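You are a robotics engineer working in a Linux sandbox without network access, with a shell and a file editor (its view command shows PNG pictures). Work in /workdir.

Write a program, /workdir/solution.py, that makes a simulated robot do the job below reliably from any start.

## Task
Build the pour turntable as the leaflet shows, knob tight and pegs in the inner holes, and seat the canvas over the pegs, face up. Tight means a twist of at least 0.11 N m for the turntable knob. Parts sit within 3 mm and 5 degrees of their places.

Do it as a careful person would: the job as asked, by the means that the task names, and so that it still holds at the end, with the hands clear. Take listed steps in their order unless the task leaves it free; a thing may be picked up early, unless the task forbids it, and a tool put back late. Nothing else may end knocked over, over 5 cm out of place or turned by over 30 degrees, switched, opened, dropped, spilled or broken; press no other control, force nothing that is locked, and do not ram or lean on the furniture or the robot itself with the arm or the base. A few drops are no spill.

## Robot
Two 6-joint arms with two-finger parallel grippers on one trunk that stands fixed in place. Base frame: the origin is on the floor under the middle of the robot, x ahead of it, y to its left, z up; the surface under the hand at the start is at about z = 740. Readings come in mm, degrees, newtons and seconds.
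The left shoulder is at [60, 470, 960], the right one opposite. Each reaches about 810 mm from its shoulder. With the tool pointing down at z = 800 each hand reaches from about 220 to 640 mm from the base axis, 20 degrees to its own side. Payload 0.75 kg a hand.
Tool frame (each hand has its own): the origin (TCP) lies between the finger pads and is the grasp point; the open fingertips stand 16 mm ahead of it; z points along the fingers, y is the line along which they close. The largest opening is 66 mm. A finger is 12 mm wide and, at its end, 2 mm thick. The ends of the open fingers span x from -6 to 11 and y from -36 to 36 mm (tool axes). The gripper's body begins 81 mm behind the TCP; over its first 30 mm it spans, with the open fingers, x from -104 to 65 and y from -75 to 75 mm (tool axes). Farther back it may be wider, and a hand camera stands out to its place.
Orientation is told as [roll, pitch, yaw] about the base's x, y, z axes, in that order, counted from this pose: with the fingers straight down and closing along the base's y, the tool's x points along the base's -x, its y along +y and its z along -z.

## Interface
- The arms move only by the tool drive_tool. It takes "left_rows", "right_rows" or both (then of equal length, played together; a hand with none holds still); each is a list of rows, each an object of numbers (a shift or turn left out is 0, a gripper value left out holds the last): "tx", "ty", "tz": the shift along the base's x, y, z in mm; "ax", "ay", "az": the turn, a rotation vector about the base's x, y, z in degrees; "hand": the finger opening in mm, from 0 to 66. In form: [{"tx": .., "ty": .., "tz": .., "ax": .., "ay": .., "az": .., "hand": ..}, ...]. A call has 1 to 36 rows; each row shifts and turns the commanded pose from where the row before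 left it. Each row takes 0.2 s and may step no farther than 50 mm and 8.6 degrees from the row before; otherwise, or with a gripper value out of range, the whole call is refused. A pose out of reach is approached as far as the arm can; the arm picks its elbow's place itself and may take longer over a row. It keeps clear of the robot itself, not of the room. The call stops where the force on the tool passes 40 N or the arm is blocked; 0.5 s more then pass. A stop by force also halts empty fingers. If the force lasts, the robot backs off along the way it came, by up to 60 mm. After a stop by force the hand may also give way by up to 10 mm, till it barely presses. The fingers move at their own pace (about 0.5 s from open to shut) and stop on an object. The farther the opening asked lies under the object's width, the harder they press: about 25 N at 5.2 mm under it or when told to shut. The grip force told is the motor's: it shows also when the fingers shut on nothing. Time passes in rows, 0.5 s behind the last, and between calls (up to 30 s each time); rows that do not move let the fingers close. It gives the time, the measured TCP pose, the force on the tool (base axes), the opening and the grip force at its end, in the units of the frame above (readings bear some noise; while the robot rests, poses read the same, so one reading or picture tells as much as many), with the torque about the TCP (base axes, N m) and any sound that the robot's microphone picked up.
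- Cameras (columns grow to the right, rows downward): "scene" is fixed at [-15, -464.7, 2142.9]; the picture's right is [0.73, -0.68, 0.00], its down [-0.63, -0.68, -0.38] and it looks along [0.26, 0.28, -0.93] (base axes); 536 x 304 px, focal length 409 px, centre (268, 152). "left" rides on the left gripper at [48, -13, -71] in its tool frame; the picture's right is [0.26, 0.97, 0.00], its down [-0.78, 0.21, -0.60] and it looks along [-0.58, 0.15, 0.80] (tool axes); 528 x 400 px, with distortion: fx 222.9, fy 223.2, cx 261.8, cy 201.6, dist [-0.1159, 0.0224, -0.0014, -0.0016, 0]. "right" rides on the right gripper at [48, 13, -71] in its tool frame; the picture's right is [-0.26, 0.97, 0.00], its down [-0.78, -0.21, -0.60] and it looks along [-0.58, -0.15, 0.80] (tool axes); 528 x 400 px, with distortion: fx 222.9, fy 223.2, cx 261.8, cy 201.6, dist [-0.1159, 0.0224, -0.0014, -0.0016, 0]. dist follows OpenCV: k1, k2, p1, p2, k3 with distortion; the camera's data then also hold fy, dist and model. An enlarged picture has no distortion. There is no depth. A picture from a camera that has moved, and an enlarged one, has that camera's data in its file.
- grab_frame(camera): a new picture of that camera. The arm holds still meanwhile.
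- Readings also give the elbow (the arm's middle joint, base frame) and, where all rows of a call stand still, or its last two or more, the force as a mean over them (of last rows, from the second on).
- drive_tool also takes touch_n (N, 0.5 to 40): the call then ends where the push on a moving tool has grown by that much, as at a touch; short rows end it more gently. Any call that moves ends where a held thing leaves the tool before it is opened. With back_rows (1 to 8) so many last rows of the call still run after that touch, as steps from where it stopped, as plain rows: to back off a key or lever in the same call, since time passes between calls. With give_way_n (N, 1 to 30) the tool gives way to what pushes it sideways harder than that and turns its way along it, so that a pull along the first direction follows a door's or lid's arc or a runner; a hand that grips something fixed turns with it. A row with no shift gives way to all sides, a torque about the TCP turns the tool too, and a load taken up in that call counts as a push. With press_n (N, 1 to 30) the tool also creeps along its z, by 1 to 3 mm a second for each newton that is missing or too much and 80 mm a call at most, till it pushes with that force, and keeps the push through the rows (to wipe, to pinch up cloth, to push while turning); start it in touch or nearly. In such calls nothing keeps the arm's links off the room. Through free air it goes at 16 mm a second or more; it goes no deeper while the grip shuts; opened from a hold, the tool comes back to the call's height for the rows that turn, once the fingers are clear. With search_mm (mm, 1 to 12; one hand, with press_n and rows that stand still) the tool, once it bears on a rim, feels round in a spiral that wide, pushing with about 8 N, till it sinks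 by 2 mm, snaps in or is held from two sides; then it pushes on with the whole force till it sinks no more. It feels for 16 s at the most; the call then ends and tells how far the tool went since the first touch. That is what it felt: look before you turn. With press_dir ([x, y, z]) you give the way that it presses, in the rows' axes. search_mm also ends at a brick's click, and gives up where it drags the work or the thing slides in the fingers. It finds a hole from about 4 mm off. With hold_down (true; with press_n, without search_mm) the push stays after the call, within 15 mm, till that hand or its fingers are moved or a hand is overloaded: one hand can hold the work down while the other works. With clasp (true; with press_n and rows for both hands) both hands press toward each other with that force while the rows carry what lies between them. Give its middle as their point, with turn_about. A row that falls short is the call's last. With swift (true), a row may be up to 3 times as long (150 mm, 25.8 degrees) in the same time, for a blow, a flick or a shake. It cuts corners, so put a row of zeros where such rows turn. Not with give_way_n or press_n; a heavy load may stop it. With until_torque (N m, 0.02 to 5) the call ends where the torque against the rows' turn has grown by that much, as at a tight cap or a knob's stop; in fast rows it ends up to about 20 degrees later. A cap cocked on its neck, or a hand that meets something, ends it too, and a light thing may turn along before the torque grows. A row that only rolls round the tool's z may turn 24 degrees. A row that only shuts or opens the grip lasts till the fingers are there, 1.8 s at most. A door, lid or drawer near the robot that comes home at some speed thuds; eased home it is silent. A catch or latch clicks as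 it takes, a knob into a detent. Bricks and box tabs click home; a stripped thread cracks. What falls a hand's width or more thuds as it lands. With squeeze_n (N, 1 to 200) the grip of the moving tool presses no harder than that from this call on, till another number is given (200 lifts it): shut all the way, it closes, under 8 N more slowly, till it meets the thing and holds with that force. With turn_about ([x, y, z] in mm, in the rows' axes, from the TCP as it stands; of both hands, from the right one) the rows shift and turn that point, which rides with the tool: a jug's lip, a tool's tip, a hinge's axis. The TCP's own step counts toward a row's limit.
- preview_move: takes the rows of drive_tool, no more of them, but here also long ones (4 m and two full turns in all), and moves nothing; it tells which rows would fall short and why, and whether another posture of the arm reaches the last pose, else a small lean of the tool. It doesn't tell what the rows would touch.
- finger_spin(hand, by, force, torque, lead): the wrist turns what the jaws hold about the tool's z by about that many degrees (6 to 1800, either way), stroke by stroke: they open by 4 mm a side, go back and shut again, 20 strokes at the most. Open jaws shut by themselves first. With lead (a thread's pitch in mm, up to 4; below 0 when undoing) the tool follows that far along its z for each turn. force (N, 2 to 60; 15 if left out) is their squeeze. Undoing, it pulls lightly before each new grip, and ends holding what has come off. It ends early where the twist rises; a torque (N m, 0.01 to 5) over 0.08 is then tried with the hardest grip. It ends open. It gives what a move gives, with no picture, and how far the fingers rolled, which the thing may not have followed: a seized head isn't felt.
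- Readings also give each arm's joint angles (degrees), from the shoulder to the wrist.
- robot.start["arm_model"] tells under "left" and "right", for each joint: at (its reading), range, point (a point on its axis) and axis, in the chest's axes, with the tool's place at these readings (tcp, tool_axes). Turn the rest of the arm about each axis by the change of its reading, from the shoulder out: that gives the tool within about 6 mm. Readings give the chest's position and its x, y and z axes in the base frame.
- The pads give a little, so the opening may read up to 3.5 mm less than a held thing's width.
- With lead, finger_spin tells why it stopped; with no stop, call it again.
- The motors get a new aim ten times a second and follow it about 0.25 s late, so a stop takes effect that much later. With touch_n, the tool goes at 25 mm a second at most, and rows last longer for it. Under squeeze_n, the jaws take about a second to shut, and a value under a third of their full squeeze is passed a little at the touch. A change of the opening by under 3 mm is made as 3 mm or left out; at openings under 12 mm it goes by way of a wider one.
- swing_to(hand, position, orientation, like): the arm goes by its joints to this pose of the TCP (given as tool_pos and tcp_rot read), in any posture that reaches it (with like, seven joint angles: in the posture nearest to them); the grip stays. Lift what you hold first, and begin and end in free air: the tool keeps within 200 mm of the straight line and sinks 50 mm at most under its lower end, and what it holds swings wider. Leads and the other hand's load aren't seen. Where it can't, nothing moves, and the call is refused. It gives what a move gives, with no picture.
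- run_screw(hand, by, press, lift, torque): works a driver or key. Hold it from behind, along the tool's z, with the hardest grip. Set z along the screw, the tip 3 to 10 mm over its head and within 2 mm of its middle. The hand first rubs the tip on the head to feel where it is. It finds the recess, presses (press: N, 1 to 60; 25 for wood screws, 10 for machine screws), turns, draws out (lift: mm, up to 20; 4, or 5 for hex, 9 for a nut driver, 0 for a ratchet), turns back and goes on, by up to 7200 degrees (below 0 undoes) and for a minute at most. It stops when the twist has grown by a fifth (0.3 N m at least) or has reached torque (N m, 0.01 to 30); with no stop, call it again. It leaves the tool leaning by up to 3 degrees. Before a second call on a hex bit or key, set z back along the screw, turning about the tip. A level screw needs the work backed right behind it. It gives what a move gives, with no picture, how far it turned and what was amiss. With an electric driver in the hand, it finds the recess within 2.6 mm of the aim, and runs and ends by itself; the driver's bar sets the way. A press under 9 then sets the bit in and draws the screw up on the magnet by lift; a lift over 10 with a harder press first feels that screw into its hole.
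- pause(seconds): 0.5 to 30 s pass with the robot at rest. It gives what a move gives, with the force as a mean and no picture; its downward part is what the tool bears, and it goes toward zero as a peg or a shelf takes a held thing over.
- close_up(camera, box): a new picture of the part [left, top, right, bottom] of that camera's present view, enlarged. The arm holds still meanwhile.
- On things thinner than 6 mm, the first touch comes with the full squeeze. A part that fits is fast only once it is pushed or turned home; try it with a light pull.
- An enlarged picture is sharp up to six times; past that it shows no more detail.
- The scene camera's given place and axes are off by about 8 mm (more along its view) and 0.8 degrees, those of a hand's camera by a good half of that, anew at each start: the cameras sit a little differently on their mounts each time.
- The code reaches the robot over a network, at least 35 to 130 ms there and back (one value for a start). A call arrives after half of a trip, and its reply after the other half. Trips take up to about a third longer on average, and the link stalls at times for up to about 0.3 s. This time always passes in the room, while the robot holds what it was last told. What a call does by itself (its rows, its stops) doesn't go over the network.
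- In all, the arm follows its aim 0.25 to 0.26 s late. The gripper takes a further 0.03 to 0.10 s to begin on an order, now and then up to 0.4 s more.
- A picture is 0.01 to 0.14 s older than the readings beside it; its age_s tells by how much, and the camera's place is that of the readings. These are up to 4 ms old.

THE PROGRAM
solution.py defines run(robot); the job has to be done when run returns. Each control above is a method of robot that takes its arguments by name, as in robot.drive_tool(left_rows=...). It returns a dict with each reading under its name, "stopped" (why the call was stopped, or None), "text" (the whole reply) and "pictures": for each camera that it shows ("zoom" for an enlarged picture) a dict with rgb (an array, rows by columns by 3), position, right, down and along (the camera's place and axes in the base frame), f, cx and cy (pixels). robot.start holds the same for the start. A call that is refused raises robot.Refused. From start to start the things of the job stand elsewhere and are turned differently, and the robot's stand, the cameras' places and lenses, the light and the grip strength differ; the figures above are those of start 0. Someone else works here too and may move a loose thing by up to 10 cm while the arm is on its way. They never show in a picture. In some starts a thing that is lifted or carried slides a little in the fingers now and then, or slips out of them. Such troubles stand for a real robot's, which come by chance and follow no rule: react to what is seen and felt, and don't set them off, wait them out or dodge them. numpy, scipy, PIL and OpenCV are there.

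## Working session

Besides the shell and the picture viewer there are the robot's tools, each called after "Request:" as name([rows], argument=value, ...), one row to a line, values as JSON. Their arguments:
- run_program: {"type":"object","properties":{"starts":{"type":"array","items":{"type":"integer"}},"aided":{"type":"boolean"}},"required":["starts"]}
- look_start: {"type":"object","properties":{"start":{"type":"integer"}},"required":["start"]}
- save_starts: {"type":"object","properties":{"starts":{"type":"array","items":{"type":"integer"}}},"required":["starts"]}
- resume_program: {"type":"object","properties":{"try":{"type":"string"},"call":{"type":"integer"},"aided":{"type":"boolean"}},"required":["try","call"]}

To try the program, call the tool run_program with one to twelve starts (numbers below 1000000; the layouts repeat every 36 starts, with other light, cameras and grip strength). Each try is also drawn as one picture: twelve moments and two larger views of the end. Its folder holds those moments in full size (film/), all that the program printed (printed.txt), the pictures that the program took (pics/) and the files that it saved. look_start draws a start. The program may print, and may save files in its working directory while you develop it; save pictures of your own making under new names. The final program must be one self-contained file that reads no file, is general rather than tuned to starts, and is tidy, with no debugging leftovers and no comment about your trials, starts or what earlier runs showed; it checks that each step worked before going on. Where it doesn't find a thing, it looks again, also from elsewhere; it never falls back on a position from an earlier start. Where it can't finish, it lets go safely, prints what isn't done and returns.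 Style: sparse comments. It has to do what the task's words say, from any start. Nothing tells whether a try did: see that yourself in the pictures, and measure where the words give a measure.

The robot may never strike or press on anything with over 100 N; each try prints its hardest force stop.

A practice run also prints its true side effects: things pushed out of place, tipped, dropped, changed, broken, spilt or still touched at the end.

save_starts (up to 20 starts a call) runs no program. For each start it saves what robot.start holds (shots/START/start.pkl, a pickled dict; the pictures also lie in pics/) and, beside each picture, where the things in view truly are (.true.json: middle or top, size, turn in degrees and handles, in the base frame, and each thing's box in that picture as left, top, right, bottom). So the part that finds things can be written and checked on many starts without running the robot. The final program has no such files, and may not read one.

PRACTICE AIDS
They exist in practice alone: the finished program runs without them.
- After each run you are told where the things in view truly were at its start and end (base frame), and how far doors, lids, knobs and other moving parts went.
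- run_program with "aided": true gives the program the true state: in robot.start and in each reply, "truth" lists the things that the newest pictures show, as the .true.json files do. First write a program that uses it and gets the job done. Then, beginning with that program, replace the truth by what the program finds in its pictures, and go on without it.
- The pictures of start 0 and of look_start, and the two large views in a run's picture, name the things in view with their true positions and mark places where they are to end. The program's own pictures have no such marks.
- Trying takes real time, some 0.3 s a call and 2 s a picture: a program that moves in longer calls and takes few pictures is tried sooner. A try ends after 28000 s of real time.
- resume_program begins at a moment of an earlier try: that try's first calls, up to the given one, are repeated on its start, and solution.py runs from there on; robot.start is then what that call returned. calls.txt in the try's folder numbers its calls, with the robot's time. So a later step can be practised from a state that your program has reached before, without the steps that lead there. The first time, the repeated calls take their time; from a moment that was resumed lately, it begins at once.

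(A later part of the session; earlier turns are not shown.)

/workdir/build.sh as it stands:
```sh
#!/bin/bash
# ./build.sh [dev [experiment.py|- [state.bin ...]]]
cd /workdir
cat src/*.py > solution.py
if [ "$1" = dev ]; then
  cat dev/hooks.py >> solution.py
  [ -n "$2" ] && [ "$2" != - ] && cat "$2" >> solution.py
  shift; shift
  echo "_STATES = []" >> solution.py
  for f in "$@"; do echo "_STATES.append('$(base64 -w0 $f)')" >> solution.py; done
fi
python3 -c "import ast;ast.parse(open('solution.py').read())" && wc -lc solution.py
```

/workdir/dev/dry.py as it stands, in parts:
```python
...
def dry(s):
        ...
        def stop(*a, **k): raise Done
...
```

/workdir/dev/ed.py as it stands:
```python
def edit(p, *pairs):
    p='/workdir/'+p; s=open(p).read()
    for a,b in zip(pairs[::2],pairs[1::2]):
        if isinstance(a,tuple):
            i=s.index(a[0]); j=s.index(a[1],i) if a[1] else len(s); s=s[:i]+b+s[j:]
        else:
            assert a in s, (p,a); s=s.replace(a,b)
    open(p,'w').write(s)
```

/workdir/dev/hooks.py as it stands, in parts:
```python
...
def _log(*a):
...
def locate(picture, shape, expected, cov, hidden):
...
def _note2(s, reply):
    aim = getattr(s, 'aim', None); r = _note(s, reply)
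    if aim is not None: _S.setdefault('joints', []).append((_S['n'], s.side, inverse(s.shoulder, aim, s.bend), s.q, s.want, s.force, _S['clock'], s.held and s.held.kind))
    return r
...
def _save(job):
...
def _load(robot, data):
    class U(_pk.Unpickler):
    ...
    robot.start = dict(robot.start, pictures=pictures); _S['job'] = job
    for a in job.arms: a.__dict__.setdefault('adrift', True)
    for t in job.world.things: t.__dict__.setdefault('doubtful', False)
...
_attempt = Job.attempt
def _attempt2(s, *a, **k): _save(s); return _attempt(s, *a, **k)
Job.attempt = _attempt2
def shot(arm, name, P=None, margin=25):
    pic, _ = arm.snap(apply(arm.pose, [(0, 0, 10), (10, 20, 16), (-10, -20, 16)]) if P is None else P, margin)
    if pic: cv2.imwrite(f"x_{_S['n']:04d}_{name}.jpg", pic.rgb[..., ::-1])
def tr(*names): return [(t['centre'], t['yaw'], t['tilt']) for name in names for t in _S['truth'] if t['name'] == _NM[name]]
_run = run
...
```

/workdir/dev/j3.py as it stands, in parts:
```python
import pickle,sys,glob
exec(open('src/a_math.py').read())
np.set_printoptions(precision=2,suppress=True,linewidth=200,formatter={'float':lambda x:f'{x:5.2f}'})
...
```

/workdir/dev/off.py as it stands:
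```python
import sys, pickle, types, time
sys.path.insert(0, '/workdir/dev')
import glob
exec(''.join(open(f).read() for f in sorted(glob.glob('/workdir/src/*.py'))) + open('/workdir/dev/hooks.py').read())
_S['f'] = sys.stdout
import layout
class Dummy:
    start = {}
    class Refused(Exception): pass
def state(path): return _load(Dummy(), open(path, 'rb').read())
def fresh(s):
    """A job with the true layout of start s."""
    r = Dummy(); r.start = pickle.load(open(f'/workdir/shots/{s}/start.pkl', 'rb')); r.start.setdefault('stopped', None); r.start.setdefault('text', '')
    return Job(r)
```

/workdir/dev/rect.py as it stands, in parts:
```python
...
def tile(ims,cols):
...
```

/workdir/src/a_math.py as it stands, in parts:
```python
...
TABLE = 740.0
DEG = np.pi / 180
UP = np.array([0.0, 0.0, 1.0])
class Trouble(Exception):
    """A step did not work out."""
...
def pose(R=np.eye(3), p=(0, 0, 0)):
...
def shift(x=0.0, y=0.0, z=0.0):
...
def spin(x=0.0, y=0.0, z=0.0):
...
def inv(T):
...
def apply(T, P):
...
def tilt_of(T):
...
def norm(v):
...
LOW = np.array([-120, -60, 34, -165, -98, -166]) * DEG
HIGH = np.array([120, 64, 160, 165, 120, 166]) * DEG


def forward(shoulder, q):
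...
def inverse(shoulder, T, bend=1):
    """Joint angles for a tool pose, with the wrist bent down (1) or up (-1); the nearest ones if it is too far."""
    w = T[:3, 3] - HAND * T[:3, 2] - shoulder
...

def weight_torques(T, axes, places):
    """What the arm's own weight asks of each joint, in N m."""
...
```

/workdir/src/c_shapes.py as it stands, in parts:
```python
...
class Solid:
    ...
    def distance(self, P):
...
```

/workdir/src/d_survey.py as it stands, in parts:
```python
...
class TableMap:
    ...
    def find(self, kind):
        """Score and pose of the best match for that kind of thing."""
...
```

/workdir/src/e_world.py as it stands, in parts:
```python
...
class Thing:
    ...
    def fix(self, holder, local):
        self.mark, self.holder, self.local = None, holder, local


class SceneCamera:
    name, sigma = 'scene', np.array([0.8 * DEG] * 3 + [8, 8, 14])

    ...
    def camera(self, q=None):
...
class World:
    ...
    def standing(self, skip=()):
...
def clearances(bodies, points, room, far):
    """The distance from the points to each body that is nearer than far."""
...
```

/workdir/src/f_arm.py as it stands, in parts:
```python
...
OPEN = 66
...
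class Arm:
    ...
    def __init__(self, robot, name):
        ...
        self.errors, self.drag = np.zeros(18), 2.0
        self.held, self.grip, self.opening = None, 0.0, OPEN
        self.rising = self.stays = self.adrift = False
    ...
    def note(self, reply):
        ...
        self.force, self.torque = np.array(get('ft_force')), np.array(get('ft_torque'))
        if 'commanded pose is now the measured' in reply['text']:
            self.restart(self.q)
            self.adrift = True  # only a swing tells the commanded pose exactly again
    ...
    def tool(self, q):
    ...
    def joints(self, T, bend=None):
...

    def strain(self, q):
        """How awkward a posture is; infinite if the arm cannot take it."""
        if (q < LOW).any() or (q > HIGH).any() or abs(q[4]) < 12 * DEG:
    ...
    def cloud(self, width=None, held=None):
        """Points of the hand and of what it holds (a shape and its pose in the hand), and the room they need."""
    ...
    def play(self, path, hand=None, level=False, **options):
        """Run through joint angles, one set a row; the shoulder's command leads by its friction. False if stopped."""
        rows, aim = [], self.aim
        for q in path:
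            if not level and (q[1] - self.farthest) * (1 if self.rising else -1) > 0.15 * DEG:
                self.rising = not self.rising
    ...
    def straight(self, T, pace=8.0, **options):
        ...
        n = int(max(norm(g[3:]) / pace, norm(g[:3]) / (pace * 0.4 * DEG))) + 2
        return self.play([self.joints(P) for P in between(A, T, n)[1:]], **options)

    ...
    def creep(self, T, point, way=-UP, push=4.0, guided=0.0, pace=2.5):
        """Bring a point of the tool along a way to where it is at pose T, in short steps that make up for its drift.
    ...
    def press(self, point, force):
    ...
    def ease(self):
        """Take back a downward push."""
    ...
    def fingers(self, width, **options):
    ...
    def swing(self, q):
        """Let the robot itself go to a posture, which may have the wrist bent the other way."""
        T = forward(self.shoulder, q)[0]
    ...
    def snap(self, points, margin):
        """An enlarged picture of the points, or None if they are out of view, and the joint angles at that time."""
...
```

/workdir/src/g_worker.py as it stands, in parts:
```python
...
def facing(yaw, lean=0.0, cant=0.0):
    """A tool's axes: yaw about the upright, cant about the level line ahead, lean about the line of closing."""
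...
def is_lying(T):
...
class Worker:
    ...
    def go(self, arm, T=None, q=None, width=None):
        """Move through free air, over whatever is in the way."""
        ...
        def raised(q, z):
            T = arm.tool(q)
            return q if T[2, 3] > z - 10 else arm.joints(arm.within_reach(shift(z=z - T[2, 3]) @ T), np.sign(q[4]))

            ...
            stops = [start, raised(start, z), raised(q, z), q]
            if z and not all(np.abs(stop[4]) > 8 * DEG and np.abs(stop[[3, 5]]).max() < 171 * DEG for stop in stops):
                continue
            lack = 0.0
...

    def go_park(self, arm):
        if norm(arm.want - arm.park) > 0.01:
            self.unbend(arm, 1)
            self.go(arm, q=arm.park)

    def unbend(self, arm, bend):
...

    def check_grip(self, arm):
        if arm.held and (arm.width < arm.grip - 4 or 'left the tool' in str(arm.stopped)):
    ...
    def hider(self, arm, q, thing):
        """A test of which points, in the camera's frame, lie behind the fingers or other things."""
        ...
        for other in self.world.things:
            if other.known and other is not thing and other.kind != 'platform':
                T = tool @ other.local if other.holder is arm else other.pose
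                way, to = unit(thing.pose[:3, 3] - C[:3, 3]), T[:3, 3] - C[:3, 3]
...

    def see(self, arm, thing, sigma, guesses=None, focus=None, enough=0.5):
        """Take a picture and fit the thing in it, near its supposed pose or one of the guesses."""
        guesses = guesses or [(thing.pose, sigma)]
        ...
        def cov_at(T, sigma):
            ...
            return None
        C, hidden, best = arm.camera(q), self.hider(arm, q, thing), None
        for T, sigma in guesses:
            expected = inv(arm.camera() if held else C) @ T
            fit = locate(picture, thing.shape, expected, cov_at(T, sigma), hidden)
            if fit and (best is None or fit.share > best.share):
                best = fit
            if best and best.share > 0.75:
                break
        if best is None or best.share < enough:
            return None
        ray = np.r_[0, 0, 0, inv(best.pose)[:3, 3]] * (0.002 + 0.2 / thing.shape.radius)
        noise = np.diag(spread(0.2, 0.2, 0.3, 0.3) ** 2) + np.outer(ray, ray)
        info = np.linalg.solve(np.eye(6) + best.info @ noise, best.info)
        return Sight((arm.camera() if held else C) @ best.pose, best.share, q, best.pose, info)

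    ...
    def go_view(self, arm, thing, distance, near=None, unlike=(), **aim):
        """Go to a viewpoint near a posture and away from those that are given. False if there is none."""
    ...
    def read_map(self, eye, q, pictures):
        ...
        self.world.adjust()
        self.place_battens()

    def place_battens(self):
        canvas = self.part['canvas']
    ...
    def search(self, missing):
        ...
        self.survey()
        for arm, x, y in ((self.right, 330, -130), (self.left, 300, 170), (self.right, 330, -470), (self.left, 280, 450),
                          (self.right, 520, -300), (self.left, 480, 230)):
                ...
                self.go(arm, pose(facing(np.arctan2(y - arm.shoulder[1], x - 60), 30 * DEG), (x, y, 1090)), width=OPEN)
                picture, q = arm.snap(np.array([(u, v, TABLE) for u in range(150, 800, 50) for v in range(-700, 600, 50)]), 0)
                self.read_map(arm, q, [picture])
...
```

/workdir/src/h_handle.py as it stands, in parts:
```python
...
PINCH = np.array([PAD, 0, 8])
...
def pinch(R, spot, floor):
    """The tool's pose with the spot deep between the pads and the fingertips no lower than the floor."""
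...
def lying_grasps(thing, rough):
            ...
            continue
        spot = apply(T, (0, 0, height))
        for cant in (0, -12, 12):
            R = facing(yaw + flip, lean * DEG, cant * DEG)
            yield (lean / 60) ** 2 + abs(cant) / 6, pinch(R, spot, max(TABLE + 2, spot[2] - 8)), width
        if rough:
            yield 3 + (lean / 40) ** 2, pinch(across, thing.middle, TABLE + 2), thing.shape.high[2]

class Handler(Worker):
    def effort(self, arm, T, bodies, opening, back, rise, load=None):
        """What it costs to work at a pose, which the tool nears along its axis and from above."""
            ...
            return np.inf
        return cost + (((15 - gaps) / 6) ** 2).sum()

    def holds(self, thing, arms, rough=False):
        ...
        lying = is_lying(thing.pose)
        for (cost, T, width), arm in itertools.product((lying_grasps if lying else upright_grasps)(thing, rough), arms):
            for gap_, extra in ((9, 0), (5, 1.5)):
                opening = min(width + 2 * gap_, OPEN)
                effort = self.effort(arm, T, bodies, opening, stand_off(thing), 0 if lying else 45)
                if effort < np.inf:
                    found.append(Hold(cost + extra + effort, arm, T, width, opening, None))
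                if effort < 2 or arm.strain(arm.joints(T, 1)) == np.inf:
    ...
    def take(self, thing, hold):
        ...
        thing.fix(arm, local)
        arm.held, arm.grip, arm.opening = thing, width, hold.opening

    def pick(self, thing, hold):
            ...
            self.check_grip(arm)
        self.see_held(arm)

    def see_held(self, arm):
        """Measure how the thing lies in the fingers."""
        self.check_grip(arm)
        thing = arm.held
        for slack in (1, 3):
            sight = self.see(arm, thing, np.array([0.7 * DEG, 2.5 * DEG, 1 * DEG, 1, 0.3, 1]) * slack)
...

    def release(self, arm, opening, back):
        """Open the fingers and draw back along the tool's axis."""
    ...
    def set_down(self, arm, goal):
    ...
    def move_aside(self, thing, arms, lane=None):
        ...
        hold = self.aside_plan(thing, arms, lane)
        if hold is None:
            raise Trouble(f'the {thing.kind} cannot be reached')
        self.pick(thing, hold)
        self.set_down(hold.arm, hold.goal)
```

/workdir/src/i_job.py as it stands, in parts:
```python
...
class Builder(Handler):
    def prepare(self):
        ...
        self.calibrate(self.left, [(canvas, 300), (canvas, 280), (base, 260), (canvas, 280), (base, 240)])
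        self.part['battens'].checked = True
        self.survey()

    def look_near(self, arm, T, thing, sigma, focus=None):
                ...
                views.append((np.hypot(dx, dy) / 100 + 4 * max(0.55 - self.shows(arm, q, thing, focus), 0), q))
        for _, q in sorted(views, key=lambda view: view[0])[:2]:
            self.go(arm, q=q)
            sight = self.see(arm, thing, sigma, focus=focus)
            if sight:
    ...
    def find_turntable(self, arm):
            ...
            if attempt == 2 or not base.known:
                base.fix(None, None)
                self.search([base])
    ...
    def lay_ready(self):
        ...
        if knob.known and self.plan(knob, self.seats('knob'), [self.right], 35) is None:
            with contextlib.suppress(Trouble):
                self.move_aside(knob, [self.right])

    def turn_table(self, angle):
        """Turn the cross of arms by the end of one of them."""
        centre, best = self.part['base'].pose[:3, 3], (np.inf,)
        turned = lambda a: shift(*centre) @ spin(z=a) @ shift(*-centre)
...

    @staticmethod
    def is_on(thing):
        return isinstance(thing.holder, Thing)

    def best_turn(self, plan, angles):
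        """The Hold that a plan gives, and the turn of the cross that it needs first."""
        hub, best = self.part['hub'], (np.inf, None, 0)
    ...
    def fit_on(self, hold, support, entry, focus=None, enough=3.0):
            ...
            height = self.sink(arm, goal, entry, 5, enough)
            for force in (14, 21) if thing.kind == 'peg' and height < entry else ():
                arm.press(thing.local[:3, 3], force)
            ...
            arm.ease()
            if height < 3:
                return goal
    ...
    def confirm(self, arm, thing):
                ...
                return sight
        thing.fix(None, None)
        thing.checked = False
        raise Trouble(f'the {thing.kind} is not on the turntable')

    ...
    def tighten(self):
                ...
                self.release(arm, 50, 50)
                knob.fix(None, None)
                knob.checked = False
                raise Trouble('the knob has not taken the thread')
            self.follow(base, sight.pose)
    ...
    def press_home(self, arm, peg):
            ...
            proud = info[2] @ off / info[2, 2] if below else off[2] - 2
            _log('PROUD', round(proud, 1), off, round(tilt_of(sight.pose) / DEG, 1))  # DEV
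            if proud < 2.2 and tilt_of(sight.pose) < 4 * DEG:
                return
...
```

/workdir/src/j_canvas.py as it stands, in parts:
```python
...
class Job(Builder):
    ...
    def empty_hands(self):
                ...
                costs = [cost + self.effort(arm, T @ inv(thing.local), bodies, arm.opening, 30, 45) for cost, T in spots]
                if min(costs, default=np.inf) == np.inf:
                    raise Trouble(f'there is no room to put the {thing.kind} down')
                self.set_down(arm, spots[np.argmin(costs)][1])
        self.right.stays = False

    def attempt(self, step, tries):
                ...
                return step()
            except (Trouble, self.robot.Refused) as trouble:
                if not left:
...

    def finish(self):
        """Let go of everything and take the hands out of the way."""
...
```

```bash
cd /workdir && python3 - <<'E'
exec(open('/workdir/dev/ed.py').read())
edit('src/f_arm.py',
"""        if 'commanded pose is now the measured' in reply['text']:
""","""        if 'commanded pose is now the measured' in reply['text'] or f'{self.name} hand out of reach' in reply['text']:
""",
"""        rows, aim = [], self.aim
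        for q in path:
""","""        if not self.can_take(path[-1]):
            raise Trouble(f'the {self.name} hand cannot reach that far')
        rows, aim = [], self.aim
        for q in path:
""",
"""    def strain(self, q):
""","""    @staticmethod
    def can_take(q):
        return (q > LOW - SPARE).all() and (q < HIGH + 4 * DEG).all()

    def strain(self, q):
""")
edit('src/a_math.py',
"""HIGH = np.array([120, 64, 160, 165, 120, 166]) * DEG
""","""HIGH = np.array([120, 64, 160, 165, 120, 166]) * DEG
SPARE = np.array([4, 4, 14, 4, 4, 4]) * DEG
""")
edit('src/g_worker.py',
"""            if z and not all(np.abs(stop[4]) > 8 * DEG and np.abs(stop[[3, 5]]).max() < 171 * DEG for stop in stops):
""","""            if z and not all(abs(stop[4]) > 8 * DEG and arm.can_take(stop) for stop in stops[1:]):
""",
"""            if other.known and other is not thing and other.kind != 'platform':
""","""            if other.known and other is not thing:
""",
"""focus=None, enough=0.5):
        \"\"\"Take a picture""","""focus=None, enough=0.64):
        \"\"\"Take a picture""",
("""        C, hidden, best = arm.camera(q), self.hider(arm, q, thing), None
""","""        ray = np.r_"""),
"""        C, hidden, best = arm.camera(q), self.hider(arm, q, thing), None
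        for T, sigma in guesses:
            expected = inv(arm.camera() if held else C) @ T
            fit = locate(picture, thing.shape, expected, cov_at(T, sigma), hidden)
            if fit:
                on_edge = is_lying(T) and thing.kind != 'peg' and not held and not (thing.checked and is_lying(thing.pose))
                fit.share += -0.1 if on_edge else 0.09 * (thing.kind == 'knob')  # the knob's fluted rim never fits closely
                if best is None or fit.share > best.share + 0.02:
                    best = fit
            if best and best.share > 0.8:
                break
        if best is None or best.share < enough:
            return None
""",
("""        for arm, x, y in ((self.right, 330""","""                picture, q = arm.snap(np.array"""),
"""        for arm, waist, out in ((self.right, 60, 0), (self.left, -55, 0), (self.right, 5, 0), (self.left, -10, 0),
                                (self.right, 35, 20), (self.left, -35, 20)):
            if all(thing.known for thing in missing):
                return
            if not arm.held:
                self.go(arm, q=np.array([waist, 10 + out, 80 - out, 0, 105, 0]) * DEG, width=OPEN)
""",
("""    def go_park(self, arm):""","""    def check_grip"""),
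"""    def go_park(self, arm):
        if norm(arm.want - arm.park) > 0.01:
            self.go(arm, q=arm.park)

""")
edit('src/h_handle.py',
"""    def effort(self, arm, T, bodies, opening, back, rise, load=None):""","""    def effort(self, arm, T, bodies, opening, back, rise):""",
"""        return cost + (((15 - gaps) / 6) ** 2).sum()
""","""        looks_up = (T @ arm.mount)[2, 2] > 0
        return cost + (((15 - gaps) / 6) ** 2).sum() + 5 * looks_up

    @staticmethod
    def comes_free(thing, way, bodies):
        \"\"\"Whether a thing can be lifted out along that way without meeting anything above it.\"\"\"
        P = apply(thing.pose, thing.shape.cloud)
        gaps = [clearances(bodies, P + rise * way, np.zeros(len(P)), 12).min() for rise in (0, 15, 30, 45, 60)]
        return min(gaps) >= min(gaps[0] - 4, 10)
""",
"""        for (cost, T, width), arm in itertools.product((lying_grasps if lying else upright_grasps)(thing, rough), arms):
""","""        if not lying and thing.holder is None and thing.kind != 'base' and not self.comes_free(thing, UP, bodies):
            return []
        for (cost, T, width), arm in itertools.product((lying_grasps if lying else upright_grasps)(thing, rough), arms):
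""",
"""                if effort < np.inf:
                    found""","""                if effort < np.inf and (not lying or self.comes_free(thing, -T[:3, 2], bodies)):
                    found""",
"""        arm.held, arm.grip, arm.opening = thing, width, hold.opening
""","""        arm.held, arm.grip, arm.opening, arm.source = thing, width, hold.opening, arm.pose
""",
("""        thing = arm.held
        for slack in (1, 3):""","""    def release("""),
"""        thing, sigma = arm.held, np.array([0.7 * DEG, 2.5 * DEG, 1 * DEG, 1, 0.3, 1])
        swung = [arm.pose @ shift(*PINCH) @ spin(y=a * DEG) @ shift(*-PINCH) @ thing.local for a in (0, 12, -12, 24, -24, 36, -36)]
        sight = self.see(arm, thing, sigma, enough=0.78) or self.see(arm, thing, None, [(T, 2.5 * sigma) for T in swung])
        if sight is None:
            raise Trouble(f'the {thing.kind} cannot be made out in the fingers')
        thing.local = inv(arm.pose) @ sight.pose

""",
"""        self.see_held(arm)
        self.sink(arm, goal, push=2.5)
""","""        with contextlib.suppress(Trouble):
            self.see_held(arm)
        if arm.held is None:
            raise Trouble(f'the {thing.kind} slipped out of the fingers')
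        self.sink(arm, goal, push=2.5)
""",
"""        if hold is None:
            raise Trouble(f'the {thing.kind} cannot be reached')
""","""        if hold is None:
            thing.forget()
            raise Trouble(f'the {thing.kind} cannot be reached')
""")
edit('src/f_arm.py',"self.held, self.grip, self.opening = None, 0.0, OPEN","self.held, self.grip, self.opening, self.source = None, 0.0, OPEN, None")
edit('src/e_world.py',
"""        self.mark, self.holder, self.local = None, holder, local
""","""        self.mark, self.holder, self.local = None, holder, local

    def forget(self):
        self.mark, self.holder, self.checked = None, None, False
""")
edit('src/g_worker.py',
"""                thing.fix(None, None)
                thing.checked = False
""","""                thing.forget()
""","thing.fix(None, None)","thing.forget()")
edit('src/i_job.py',
"""        self.part['battens'].checked = True
""","""        self.place_battens()
        self.part['battens'].checked = True
""",
"base.fix(None, None)","base.forget()",
"""        thing.fix(None, None)
        thing.checked = False
""","""        thing.forget()
""",
"""                knob.fix(None, None)
                knob.checked = False
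""","""                knob.forget()
""",
"""        for _, q in sorted(views, key=lambda view: view[0])[:2]:
            self.go(arm, q=q)
""","""        views = [q for cost, q in sorted(views, key=lambda view: view[0])[:2] if cost < 2.1]
        for q in views + [None]:
            if q is not None:
                self.go(arm, q=q)
            elif not self.go_view(arm, thing, 220, focus=focus):
                break
""",
("""            for force in (14, 21) if""","""            if height < 3:"""),
"""            seating = thing.kind == 'peg' and height < enough
            for force in (14, 21) * seating:
                arm.press(thing.local[:3, 3], force)
                self.check_grip(arm)
                height = thing.pose[2, 3] - goal[2, 3]
                if height < 0.5:
                    break
            arm.ease()
            if seating:
                self.see_held(arm)
                height = max(height, thing.pose[2, 3] - goal[2, 3] - 1.5) + 10 * (tilt_of(thing.pose) > 9 * DEG)
""",
"            _log('PROUD', round(proud, 1), off, round(tilt_of(sight.pose) / DEG, 1))  # DEV\n","            _log('PROUD', round(proud, 1), off, round(tilt_of(sight.pose) / DEG, 1))  # DEV\n")
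edit('src/j_canvas.py',
("""                if min(costs, default=np.inf) == np.inf:""","""        self.right.stays = False"""),
"""                fits = min(costs, default=np.inf) < np.inf
                self.set_down(arm, spots[np.argmin(costs)][1] if fits else arm.source @ thing.local)
""",
("""    def finish(self):""",None),
'''    def let_go(self, arm):
        """Lower what the hand holds until something bears it, and open the fingers."""
        if arm.held:
            arm.creep(shift(z=TABLE - arm.pose[2, 3]) @ arm.pose, PINCH, pace=4)
            self.release(arm, OPEN, 50)

    def finish(self):
        """Let go of everything and take the hands out of the way."""
        actions = [functools.partial(action, arm) for action in (self.let_go, self.go_park) for arm in self.arms]
        for action in [self.empty_hands] * 2 + actions:
            with contextlib.suppress(Exception):
                action()


def run(robot):
    job = Job(robot)
    steps = job.steps()
    try:
        while steps:
            job.attempt(*steps[0][1:])
            steps.pop(0)
        print('The turntable is built and the canvas is seated.')
    except Exception as trouble:
        print(f'Stopped: {trouble}. Not done: {", ".join(name for name, _, _ in steps)}.')
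    job.finish()
''',
"except (Trouble, self.robot.Refused) as trouble:","except (Trouble, self.robot.Refused, np.linalg.LinAlgError) as trouble:")
edit('dev/hooks.py',
"""def _attempt2(s, *a, **k): _save(s); return _attempt(s, *a, **k)
""","""def _attempt2(s, *a, **k):
    _save(s)
    try: return _attempt(s, *a, **k)
    except Trouble: raise
    except Exception as e: _log('CRASH', repr(e), [(f.name, f.lineno) for f in _tb.extract_tb(e.__traceback__) if f.name != 'g']); raise
""","a.__dict__.setdefault('adrift', True)","a.__dict__.setdefault('adrift', True); a.__dict__.setdefault('source', None)")
E
grep -n "bend" src/*.py | cut -c1-150; cat dev/dry.py
```

```text
src/a_math.py:118:def inverse(shoulder, T, bend=1):
src/a_math.py:126:    return np.array([q0, q1, q2, np.arctan2(bend * M[1, 0], -bend * M[2, 0]),
src/a_math.py:127:                     bend * np.arccos(np.clip(M[0, 0], -1, 1)), np.arctan2(bend * M[0, 1], bend * M[0, 2])])
src/f_arm.py:34:        self.bend = 1 if get('joint angles')[5] > 0 else -1
src/f_arm.py:35:        self.q = inverse(self.shoulder, told, self.bend)
src/f_arm.py:65:    def joints(self, T, bend=None):
src/f_arm.py:66:        q = inverse(self.shoulder, T, bend or self.bend)
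src/f_arm.py:243:        return picture, inverse(self.shoulder, picture.told @ inv(self.mount), self.bend)
"""Plan-level dry run: python3 dev/dry.py layout..."""
exec(open('/workdir/dev/off.py').read())
import io
_S['f'] = io.StringIO(); _save = lambda job: None
def setup(s):
    job = fresh(s); job.survey = lambda: None
    st = job.robot.start['pictures']['scene']
    xy = np.moveaxis(np.indices(MAP_SIZE), 0, -1) * CELL + CORNER
    job.table_top = REF.table_top
    pegs = list(job.pegs); inv_nm = {v: k for k, v in _NM.items()}
    for t in layout.things(s):
        k = inv_nm.get(t['name']); x, y, z = t['centre']
        if 'leaflet' in t['name']:
            job.part['leaflet'].rest(shift(x, y, TABLE) @ spin(z=wrap(t['yaw'] * DEG + np.pi / 2, np.pi)) @ shift(x=-100))
        elif k == 'peg':
            p = pegs.pop(); p.rest(laid(p, (x, y), (t['yaw'] - 90) * DEG) if t['tilt'] else shift(x, y, z - 22))
        elif k: job.part[k].rest(shift(x, y, 785 if k == 'canvas' else TABLE) @ spin(z=t['yaw'] * DEG))
    for p in pegs: job.pegs.remove(p); job.world.things.remove(p)
    job.place_battens(); job.part['rack'].rest(shift(*job.part['canvas'].pose[:2, 3] - (181, 0), TABLE) @ spin(z=np.pi / 2))
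    for t in job.world.things: t.checked = True
    return job
REF = state(sorted(glob.glob('/workdir/runs/029_start11/state*'))[-1])
def dry(s):
    job = setup(s); out = []; t0 = time.time()
    def take(thing, hold): thing.fix(hold.arm, inv(hold.arm.pose) @ hold.goal); hold.arm.held = None
    def pick(thing, hold): out.append(f"{thing.kind[:4]}:{hold.arm.name[0]}{hold.cost:.0f}"); job.cur = thing
    def set_down(arm, goal): job.cur.rest(job.resting(job.cur, goal)); job.cur.checked = True; out[-1] = f'aside({out[-1]})'
    def turn_table(angle):
        go = job.go
        class Done(Exception): pass
        def stop(*a, **k): raise Done
        job.go = stop
        try: Job.turn_table(job, angle)
        except Done: pass
        job.go = go; job.part['hub'].local = job.part['hub'].local @ spin(z=angle); out.append(f'turn{angle / DEG:.0f}')
    job.pick, job.set_down, job.turn_table = pick, set_down, turn_table
    job.inspect = lambda t: setattr(t, 'checked', True)
    job.fit_on = lambda hold, *a: hold.goal
    job.press_home = job.go_view = lambda *a, **k: None
    job.confirm = lambda arm, thing: Sight(thing.pose, 1, 0, 0, 0)
    base = job.part['base']
    try:
        for _ in range(8):
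            start, (spot, blockers) = base.pose[:2, 3], job.base_spot()
            if norm(spot - start) < 12: break
            if blockers: job.move_aside(blockers[0], job.arms if blockers[0].kind == 'peg' else [job.right], (start, spot)); continue
            hold = job.plan(base, [(8 * (1 - share), shift(*(spot - start) * share) @ base.pose) for share in (1, 0.7, 0.4)], job.arms, 0, limit=40)
            if hold is None: raise Trouble('base')
            out.append(f'slide:{hold.arm.name[0]}{hold.cost:.0f}'); base.rest(hold.goal); base.checked = True
        out.append(f"base{base.pose[:2, 3].astype(int).tolist()} R{norm(base.pose[:2, 3] - (60, -470)):.0f} L{norm(base.pose[:2, 3] - (60, 470)):.0f}")
        job.lay_ready()
        for kind in list(STACK)[:5]:
            if job.part[kind].known: job.stack(kind)
        knob = job.part['knob']
        if knob.known: job.fetch(knob, lambda: job.seats('knob'), [job.right], 35)
        knob.fix(base, shift(z=92))
        job.part['hub'].local = job.part['hub'].local @ spin(z=np.random.default_rng(s + SEED).uniform(0, 1.57))
        job.set_pegs()
        e = job.line_up(); out.append(f'canvas {e.cost:.0f}')
    except Exception as e: out.append('FAIL ' + repr(e))
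    return f"{s}: {' '.join(out)} [{time.time() - t0:.0f}s]"
SEED = 100
if __name__ == '__main__':
    import multiprocessing as mp
    with mp.Pool() as p:
        for r in p.imap(dry, [int(a) for a in sys.argv[1:]] or range(24)): print(r, flush=True)
```

```bash
cd /workdir && python3 - <<'E'
import re
exec(open('/workdir/dev/ed.py').read())
edit('src/a_math.py','def inverse(shoulder, T, bend=1):','def inverse(shoulder, T):',
'Joint angles for a tool pose, with the wrist bent down (1) or up (-1); the nearest ones if it is too far.','Joint angles for a tool pose, with the wrist bent down; the nearest ones if it is too far.',
("    return np.array([q0, q1, q2, np.arctan2(bend","def weight_torques"),
"""    return np.array([q0, q1, q2, np.arctan2(M[1, 0], -M[2, 0]), np.arccos(np.clip(M[0, 0], -1, 1)), np.arctan2(M[0, 1], M[0, 2])])


""")
edit('src/f_arm.py',"        self.bend = 1 if get('joint angles')[5] > 0 else -1\n","",", self.bend)",")",
"""    def joints(self, T, bend=None):
        q = inverse(self.shoulder, T, bend or self.bend)""","""    def joints(self, T):
        q = inverse(self.shoulder, T)""",
"Let the robot itself go to a posture, which may have the wrist bent the other way.","Let the robot itself go to a posture.")
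edit('src/g_worker.py',", np.sign(q[4]))",")")
edit('dev/hooks.py',", s.bend)",")")
edit('dev/dry.py',"(t['yaw'] - 90)","(t['yaw'] + 90)")
def strip(s):
    out='';i=0
    while (j:=s.find('.joints(',i))>=0:
        k=j+8;d=1
        while d: d+= (s[k]=='(')-(s[k]==')'); k+=1
        body=strip(s[j+8:k-1])
        if body.endswith(', 1'): body=body[:-3]
        out+=s[i:j+8]+body+')'; i=k
    return out+s[i:]
import glob
for f in glob.glob('/workdir/src/*.py')+['/workdir/dev/hooks.py']:
    s=open(f).read(); open(f,'w').write(strip(s))
E
grep -n "joints(.*, 1)" src/*.py | cut -c1-140; time python3 dev/dry.py 2 11 15 16 21 22 0 4 14 | cut -c1-330
```

```text
2: slide:r0 base[424, -114] R509 L688 aside(knob:r2) bear:r0 hub:r0 blue:r3 silv:r4 coll:r7 knob:r0 peg:l1 aside(peg:l3) peg:l5 peg:r1 turn30 peg:r1 turn30 canvas 3 [34s]
11: slide:l0 base[384, -50] R530 L613 bear:r0 hub:r0 blue:r3 silv:r4 coll:r6 knob:r0 peg:l1 turn60 peg:l6 peg:l6 peg:r1 turn-30 canvas 3 [19s]
15: aside(peg:r0) slide:r1 base[424, -82] R532 L661 bear:r0 hub:r0 blue:r3 silv:r3 coll:r6 knob:r0 peg:l1 peg:l1 aside(peg:l10) peg:l4 peg:r1 turn40 canvas 2 [47s]
16: aside(knob:r0) slide:l2 base[424, -74] R538 L655 bear:r0 hub:r0 blue:r3 silv:r4 turn30 coll:r6 knob:r0 peg:l5 peg:l5 peg:l7 turn-60 peg:l3 turn10 canvas 3 [32s]
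21: slide:r0 base[456, -114] R532 L706 bear:r0 hub:r0 blue:r6 silv:r4 coll:r7 knob:r0 peg:l1 peg:l9 peg:r3 turn30 peg:r2 canvas 3 [21s]
22: slide:r0 base[392, -66] R523 L630 bear:r1 hub:r0 blue:r3 silv:r4 coll:r6 knob:r0 peg:l1 peg:l3 FAIL Trouble('the peg cannot be reached') [40s]
0: slide:r0 base[416, -122] R498 L691 bear:r1 hub:r0 blue:r3 turn30 silv:l3 coll:r6 knob:r0 peg:l1 peg:r5 peg:r3 turn-90 peg:l1 canvas 3 [21s]
4: slide:l0 base[368, -26] R540 L584 bear:r2 hub:r0 blue:r9 silv:r4 coll:r6 turn30 knob:r6 peg:l1 peg:l1 canvas 2 [12s]
14: slide:r0 base[352, -26] R531 L576 aside(knob:l3) bear:r0 hub:r0 blue:r3 silv:r3 coll:r10 knob:r0 peg:l1 peg:l2 peg:l5 peg:l2 turn30 canvas 2 [21s]
real	2m10.018s
user	4m6.884s
sys	0m0.549s
```

```bash
cd /workdir && cat > dev/t1.py <<'E'
exec(open('/workdir/dev/off.py').read())
job=state('runs/032_start22/state_0688.bin')
job.part['battens'].checked=False; job.place_battens()
peg=[p for p in job.pegs if not job.is_on(p)][0]
arm=job.left
bodies=job.world.bodies([peg])
for h in job.holds(peg,job.arms,True)[:5]: print(round(h.cost,1),h.arm.name,h.opening,h.tool[:3,2].round(2).tolist())
res=[]
for cost,T,w in lying_grasps(peg,True):
    for op in (w+18,w+10):
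        op=min(op,66)
        pts,room=arm.cloud(op)
        P=np.vstack([apply(X,pts) for X in (T,T@shift(z=-27),T@shift(z=-54))]); r=np.tile(room,3)
        g={t.kind:min((s.distance(apply(inv(t.pose),P))-r).min() for s in t.shape.solids) for t in job.world.standing([peg])}
        k=min(g,key=g.get)
        st=max(arm.strain(arm.joints(X)) for X in (T,T@shift(z=-54)))
        if st<99: res.append((round(float(min(g[k],9)),1),k,round(cost,1),w,op,T[:3,2].round(2).tolist(),round(float(st),1),round(float((apply(T,pts)[:,2]-room).min()-TABLE),1),job.comes_free(peg,-T[:3,2],bodies)))
for r in sorted(res,key=lambda r:-r[0])[:8]: print(r)
E
python3 dev/t1.py
```

```text
(2.5, 'battens', 0.5, 23, 33, [0.67, -0.06, -0.74], 1.2, 3.6, np.False_)
(0.8, 'rack', 2.5, 23, 33, [0.68, 0.1, -0.73], 0.7, 2.2, np.False_)
(0.6, 'battens', 0.3, 23, 33, [0.56, -0.05, -0.83], 0.9, 3.6, np.False_)
(0.4, 'canvas', 0.2, 23, 33, [0.42, -0.04, -0.91], 0.6, 3.6, np.False_)
(0.2, 'battens', 0.5, 23, 41, [0.67, -0.06, -0.74], 1.2, 3.6, np.False_)
(-0.1, 'battens', 0.3, 23, 41, [0.56, -0.05, -0.83], 0.9, 3.6, np.False_)
(-0.4, 'battens', 2.5, 23, 41, [0.68, 0.1, -0.73], 0.7, 1.4, np.False_)
(-0.9, 'battens', 2.3, 23, 33, [0.57, 0.12, -0.81], 0.4, 2.2, np.False_)
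```

```bash
cd /workdir && python3 - <<'E'
exec(open('/workdir/dev/ed.py').read())
edit('src/h_handle.py',"min(gaps[0] - 4, 10)","min(gaps[0] - 4, 10 if way[2] == 1 else 5)",
("""        spot = apply(T, (0, 0, height))
        for cant in""","""        if rough:
            yield 3 +"""),
"""        for along, cant in itertools.product((0, -9, 4) if rough and thing.kind == 'peg' else (0,), (0, -6, 6, -12, 12)):
            R, spot = facing(yaw + flip, lean * DEG, cant * DEG), apply(T, (0, 0, height + along))
            yield (lean / 60) ** 2 + abs(cant) / 6 + abs(along) / 9, pinch(R, spot, max(TABLE + 2, spot[2] - 8)), width
""")
E
python3 dev/t1.py | head -5; time python3 dev/dry.py 22 21 | cut -c1-330
```

```text
9.0 left 41 [0.67, -0.06, -0.74]
9.2 left 41 [0.66, -0.14, -0.74]
9.2 left 33 [0.67, -0.06, -0.74]
9.5 left 33 [0.66, -0.14, -0.74]
9.8 left 41 [0.67, 0.02, -0.74]
22: slide:r0 base[392, -66] R523 L630 bear:r1 hub:r0 blue:r3 silv:r4 coll:r6 knob:r0 peg:l1 peg:l3 aside(peg:l13) peg:l3 peg:r2 turn20 canvas 2 [49s]
21: slide:r0 base[456, -114] R532 L706 bear:r0 hub:r0 blue:r6 silv:r4 coll:r7 knob:r0 peg:l1 peg:l8 peg:r3 turn30 peg:r2 canvas 3 [24s]
real	0m49.261s
user	1m12.756s
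sys	0m0.175s
```

```bash
cd /workdir && ./build.sh dev - && python3 -c "import ast;ast.parse(open('solution.py').read())" && echo ok
```

```text
  2343 118470 solution.py
ok
```

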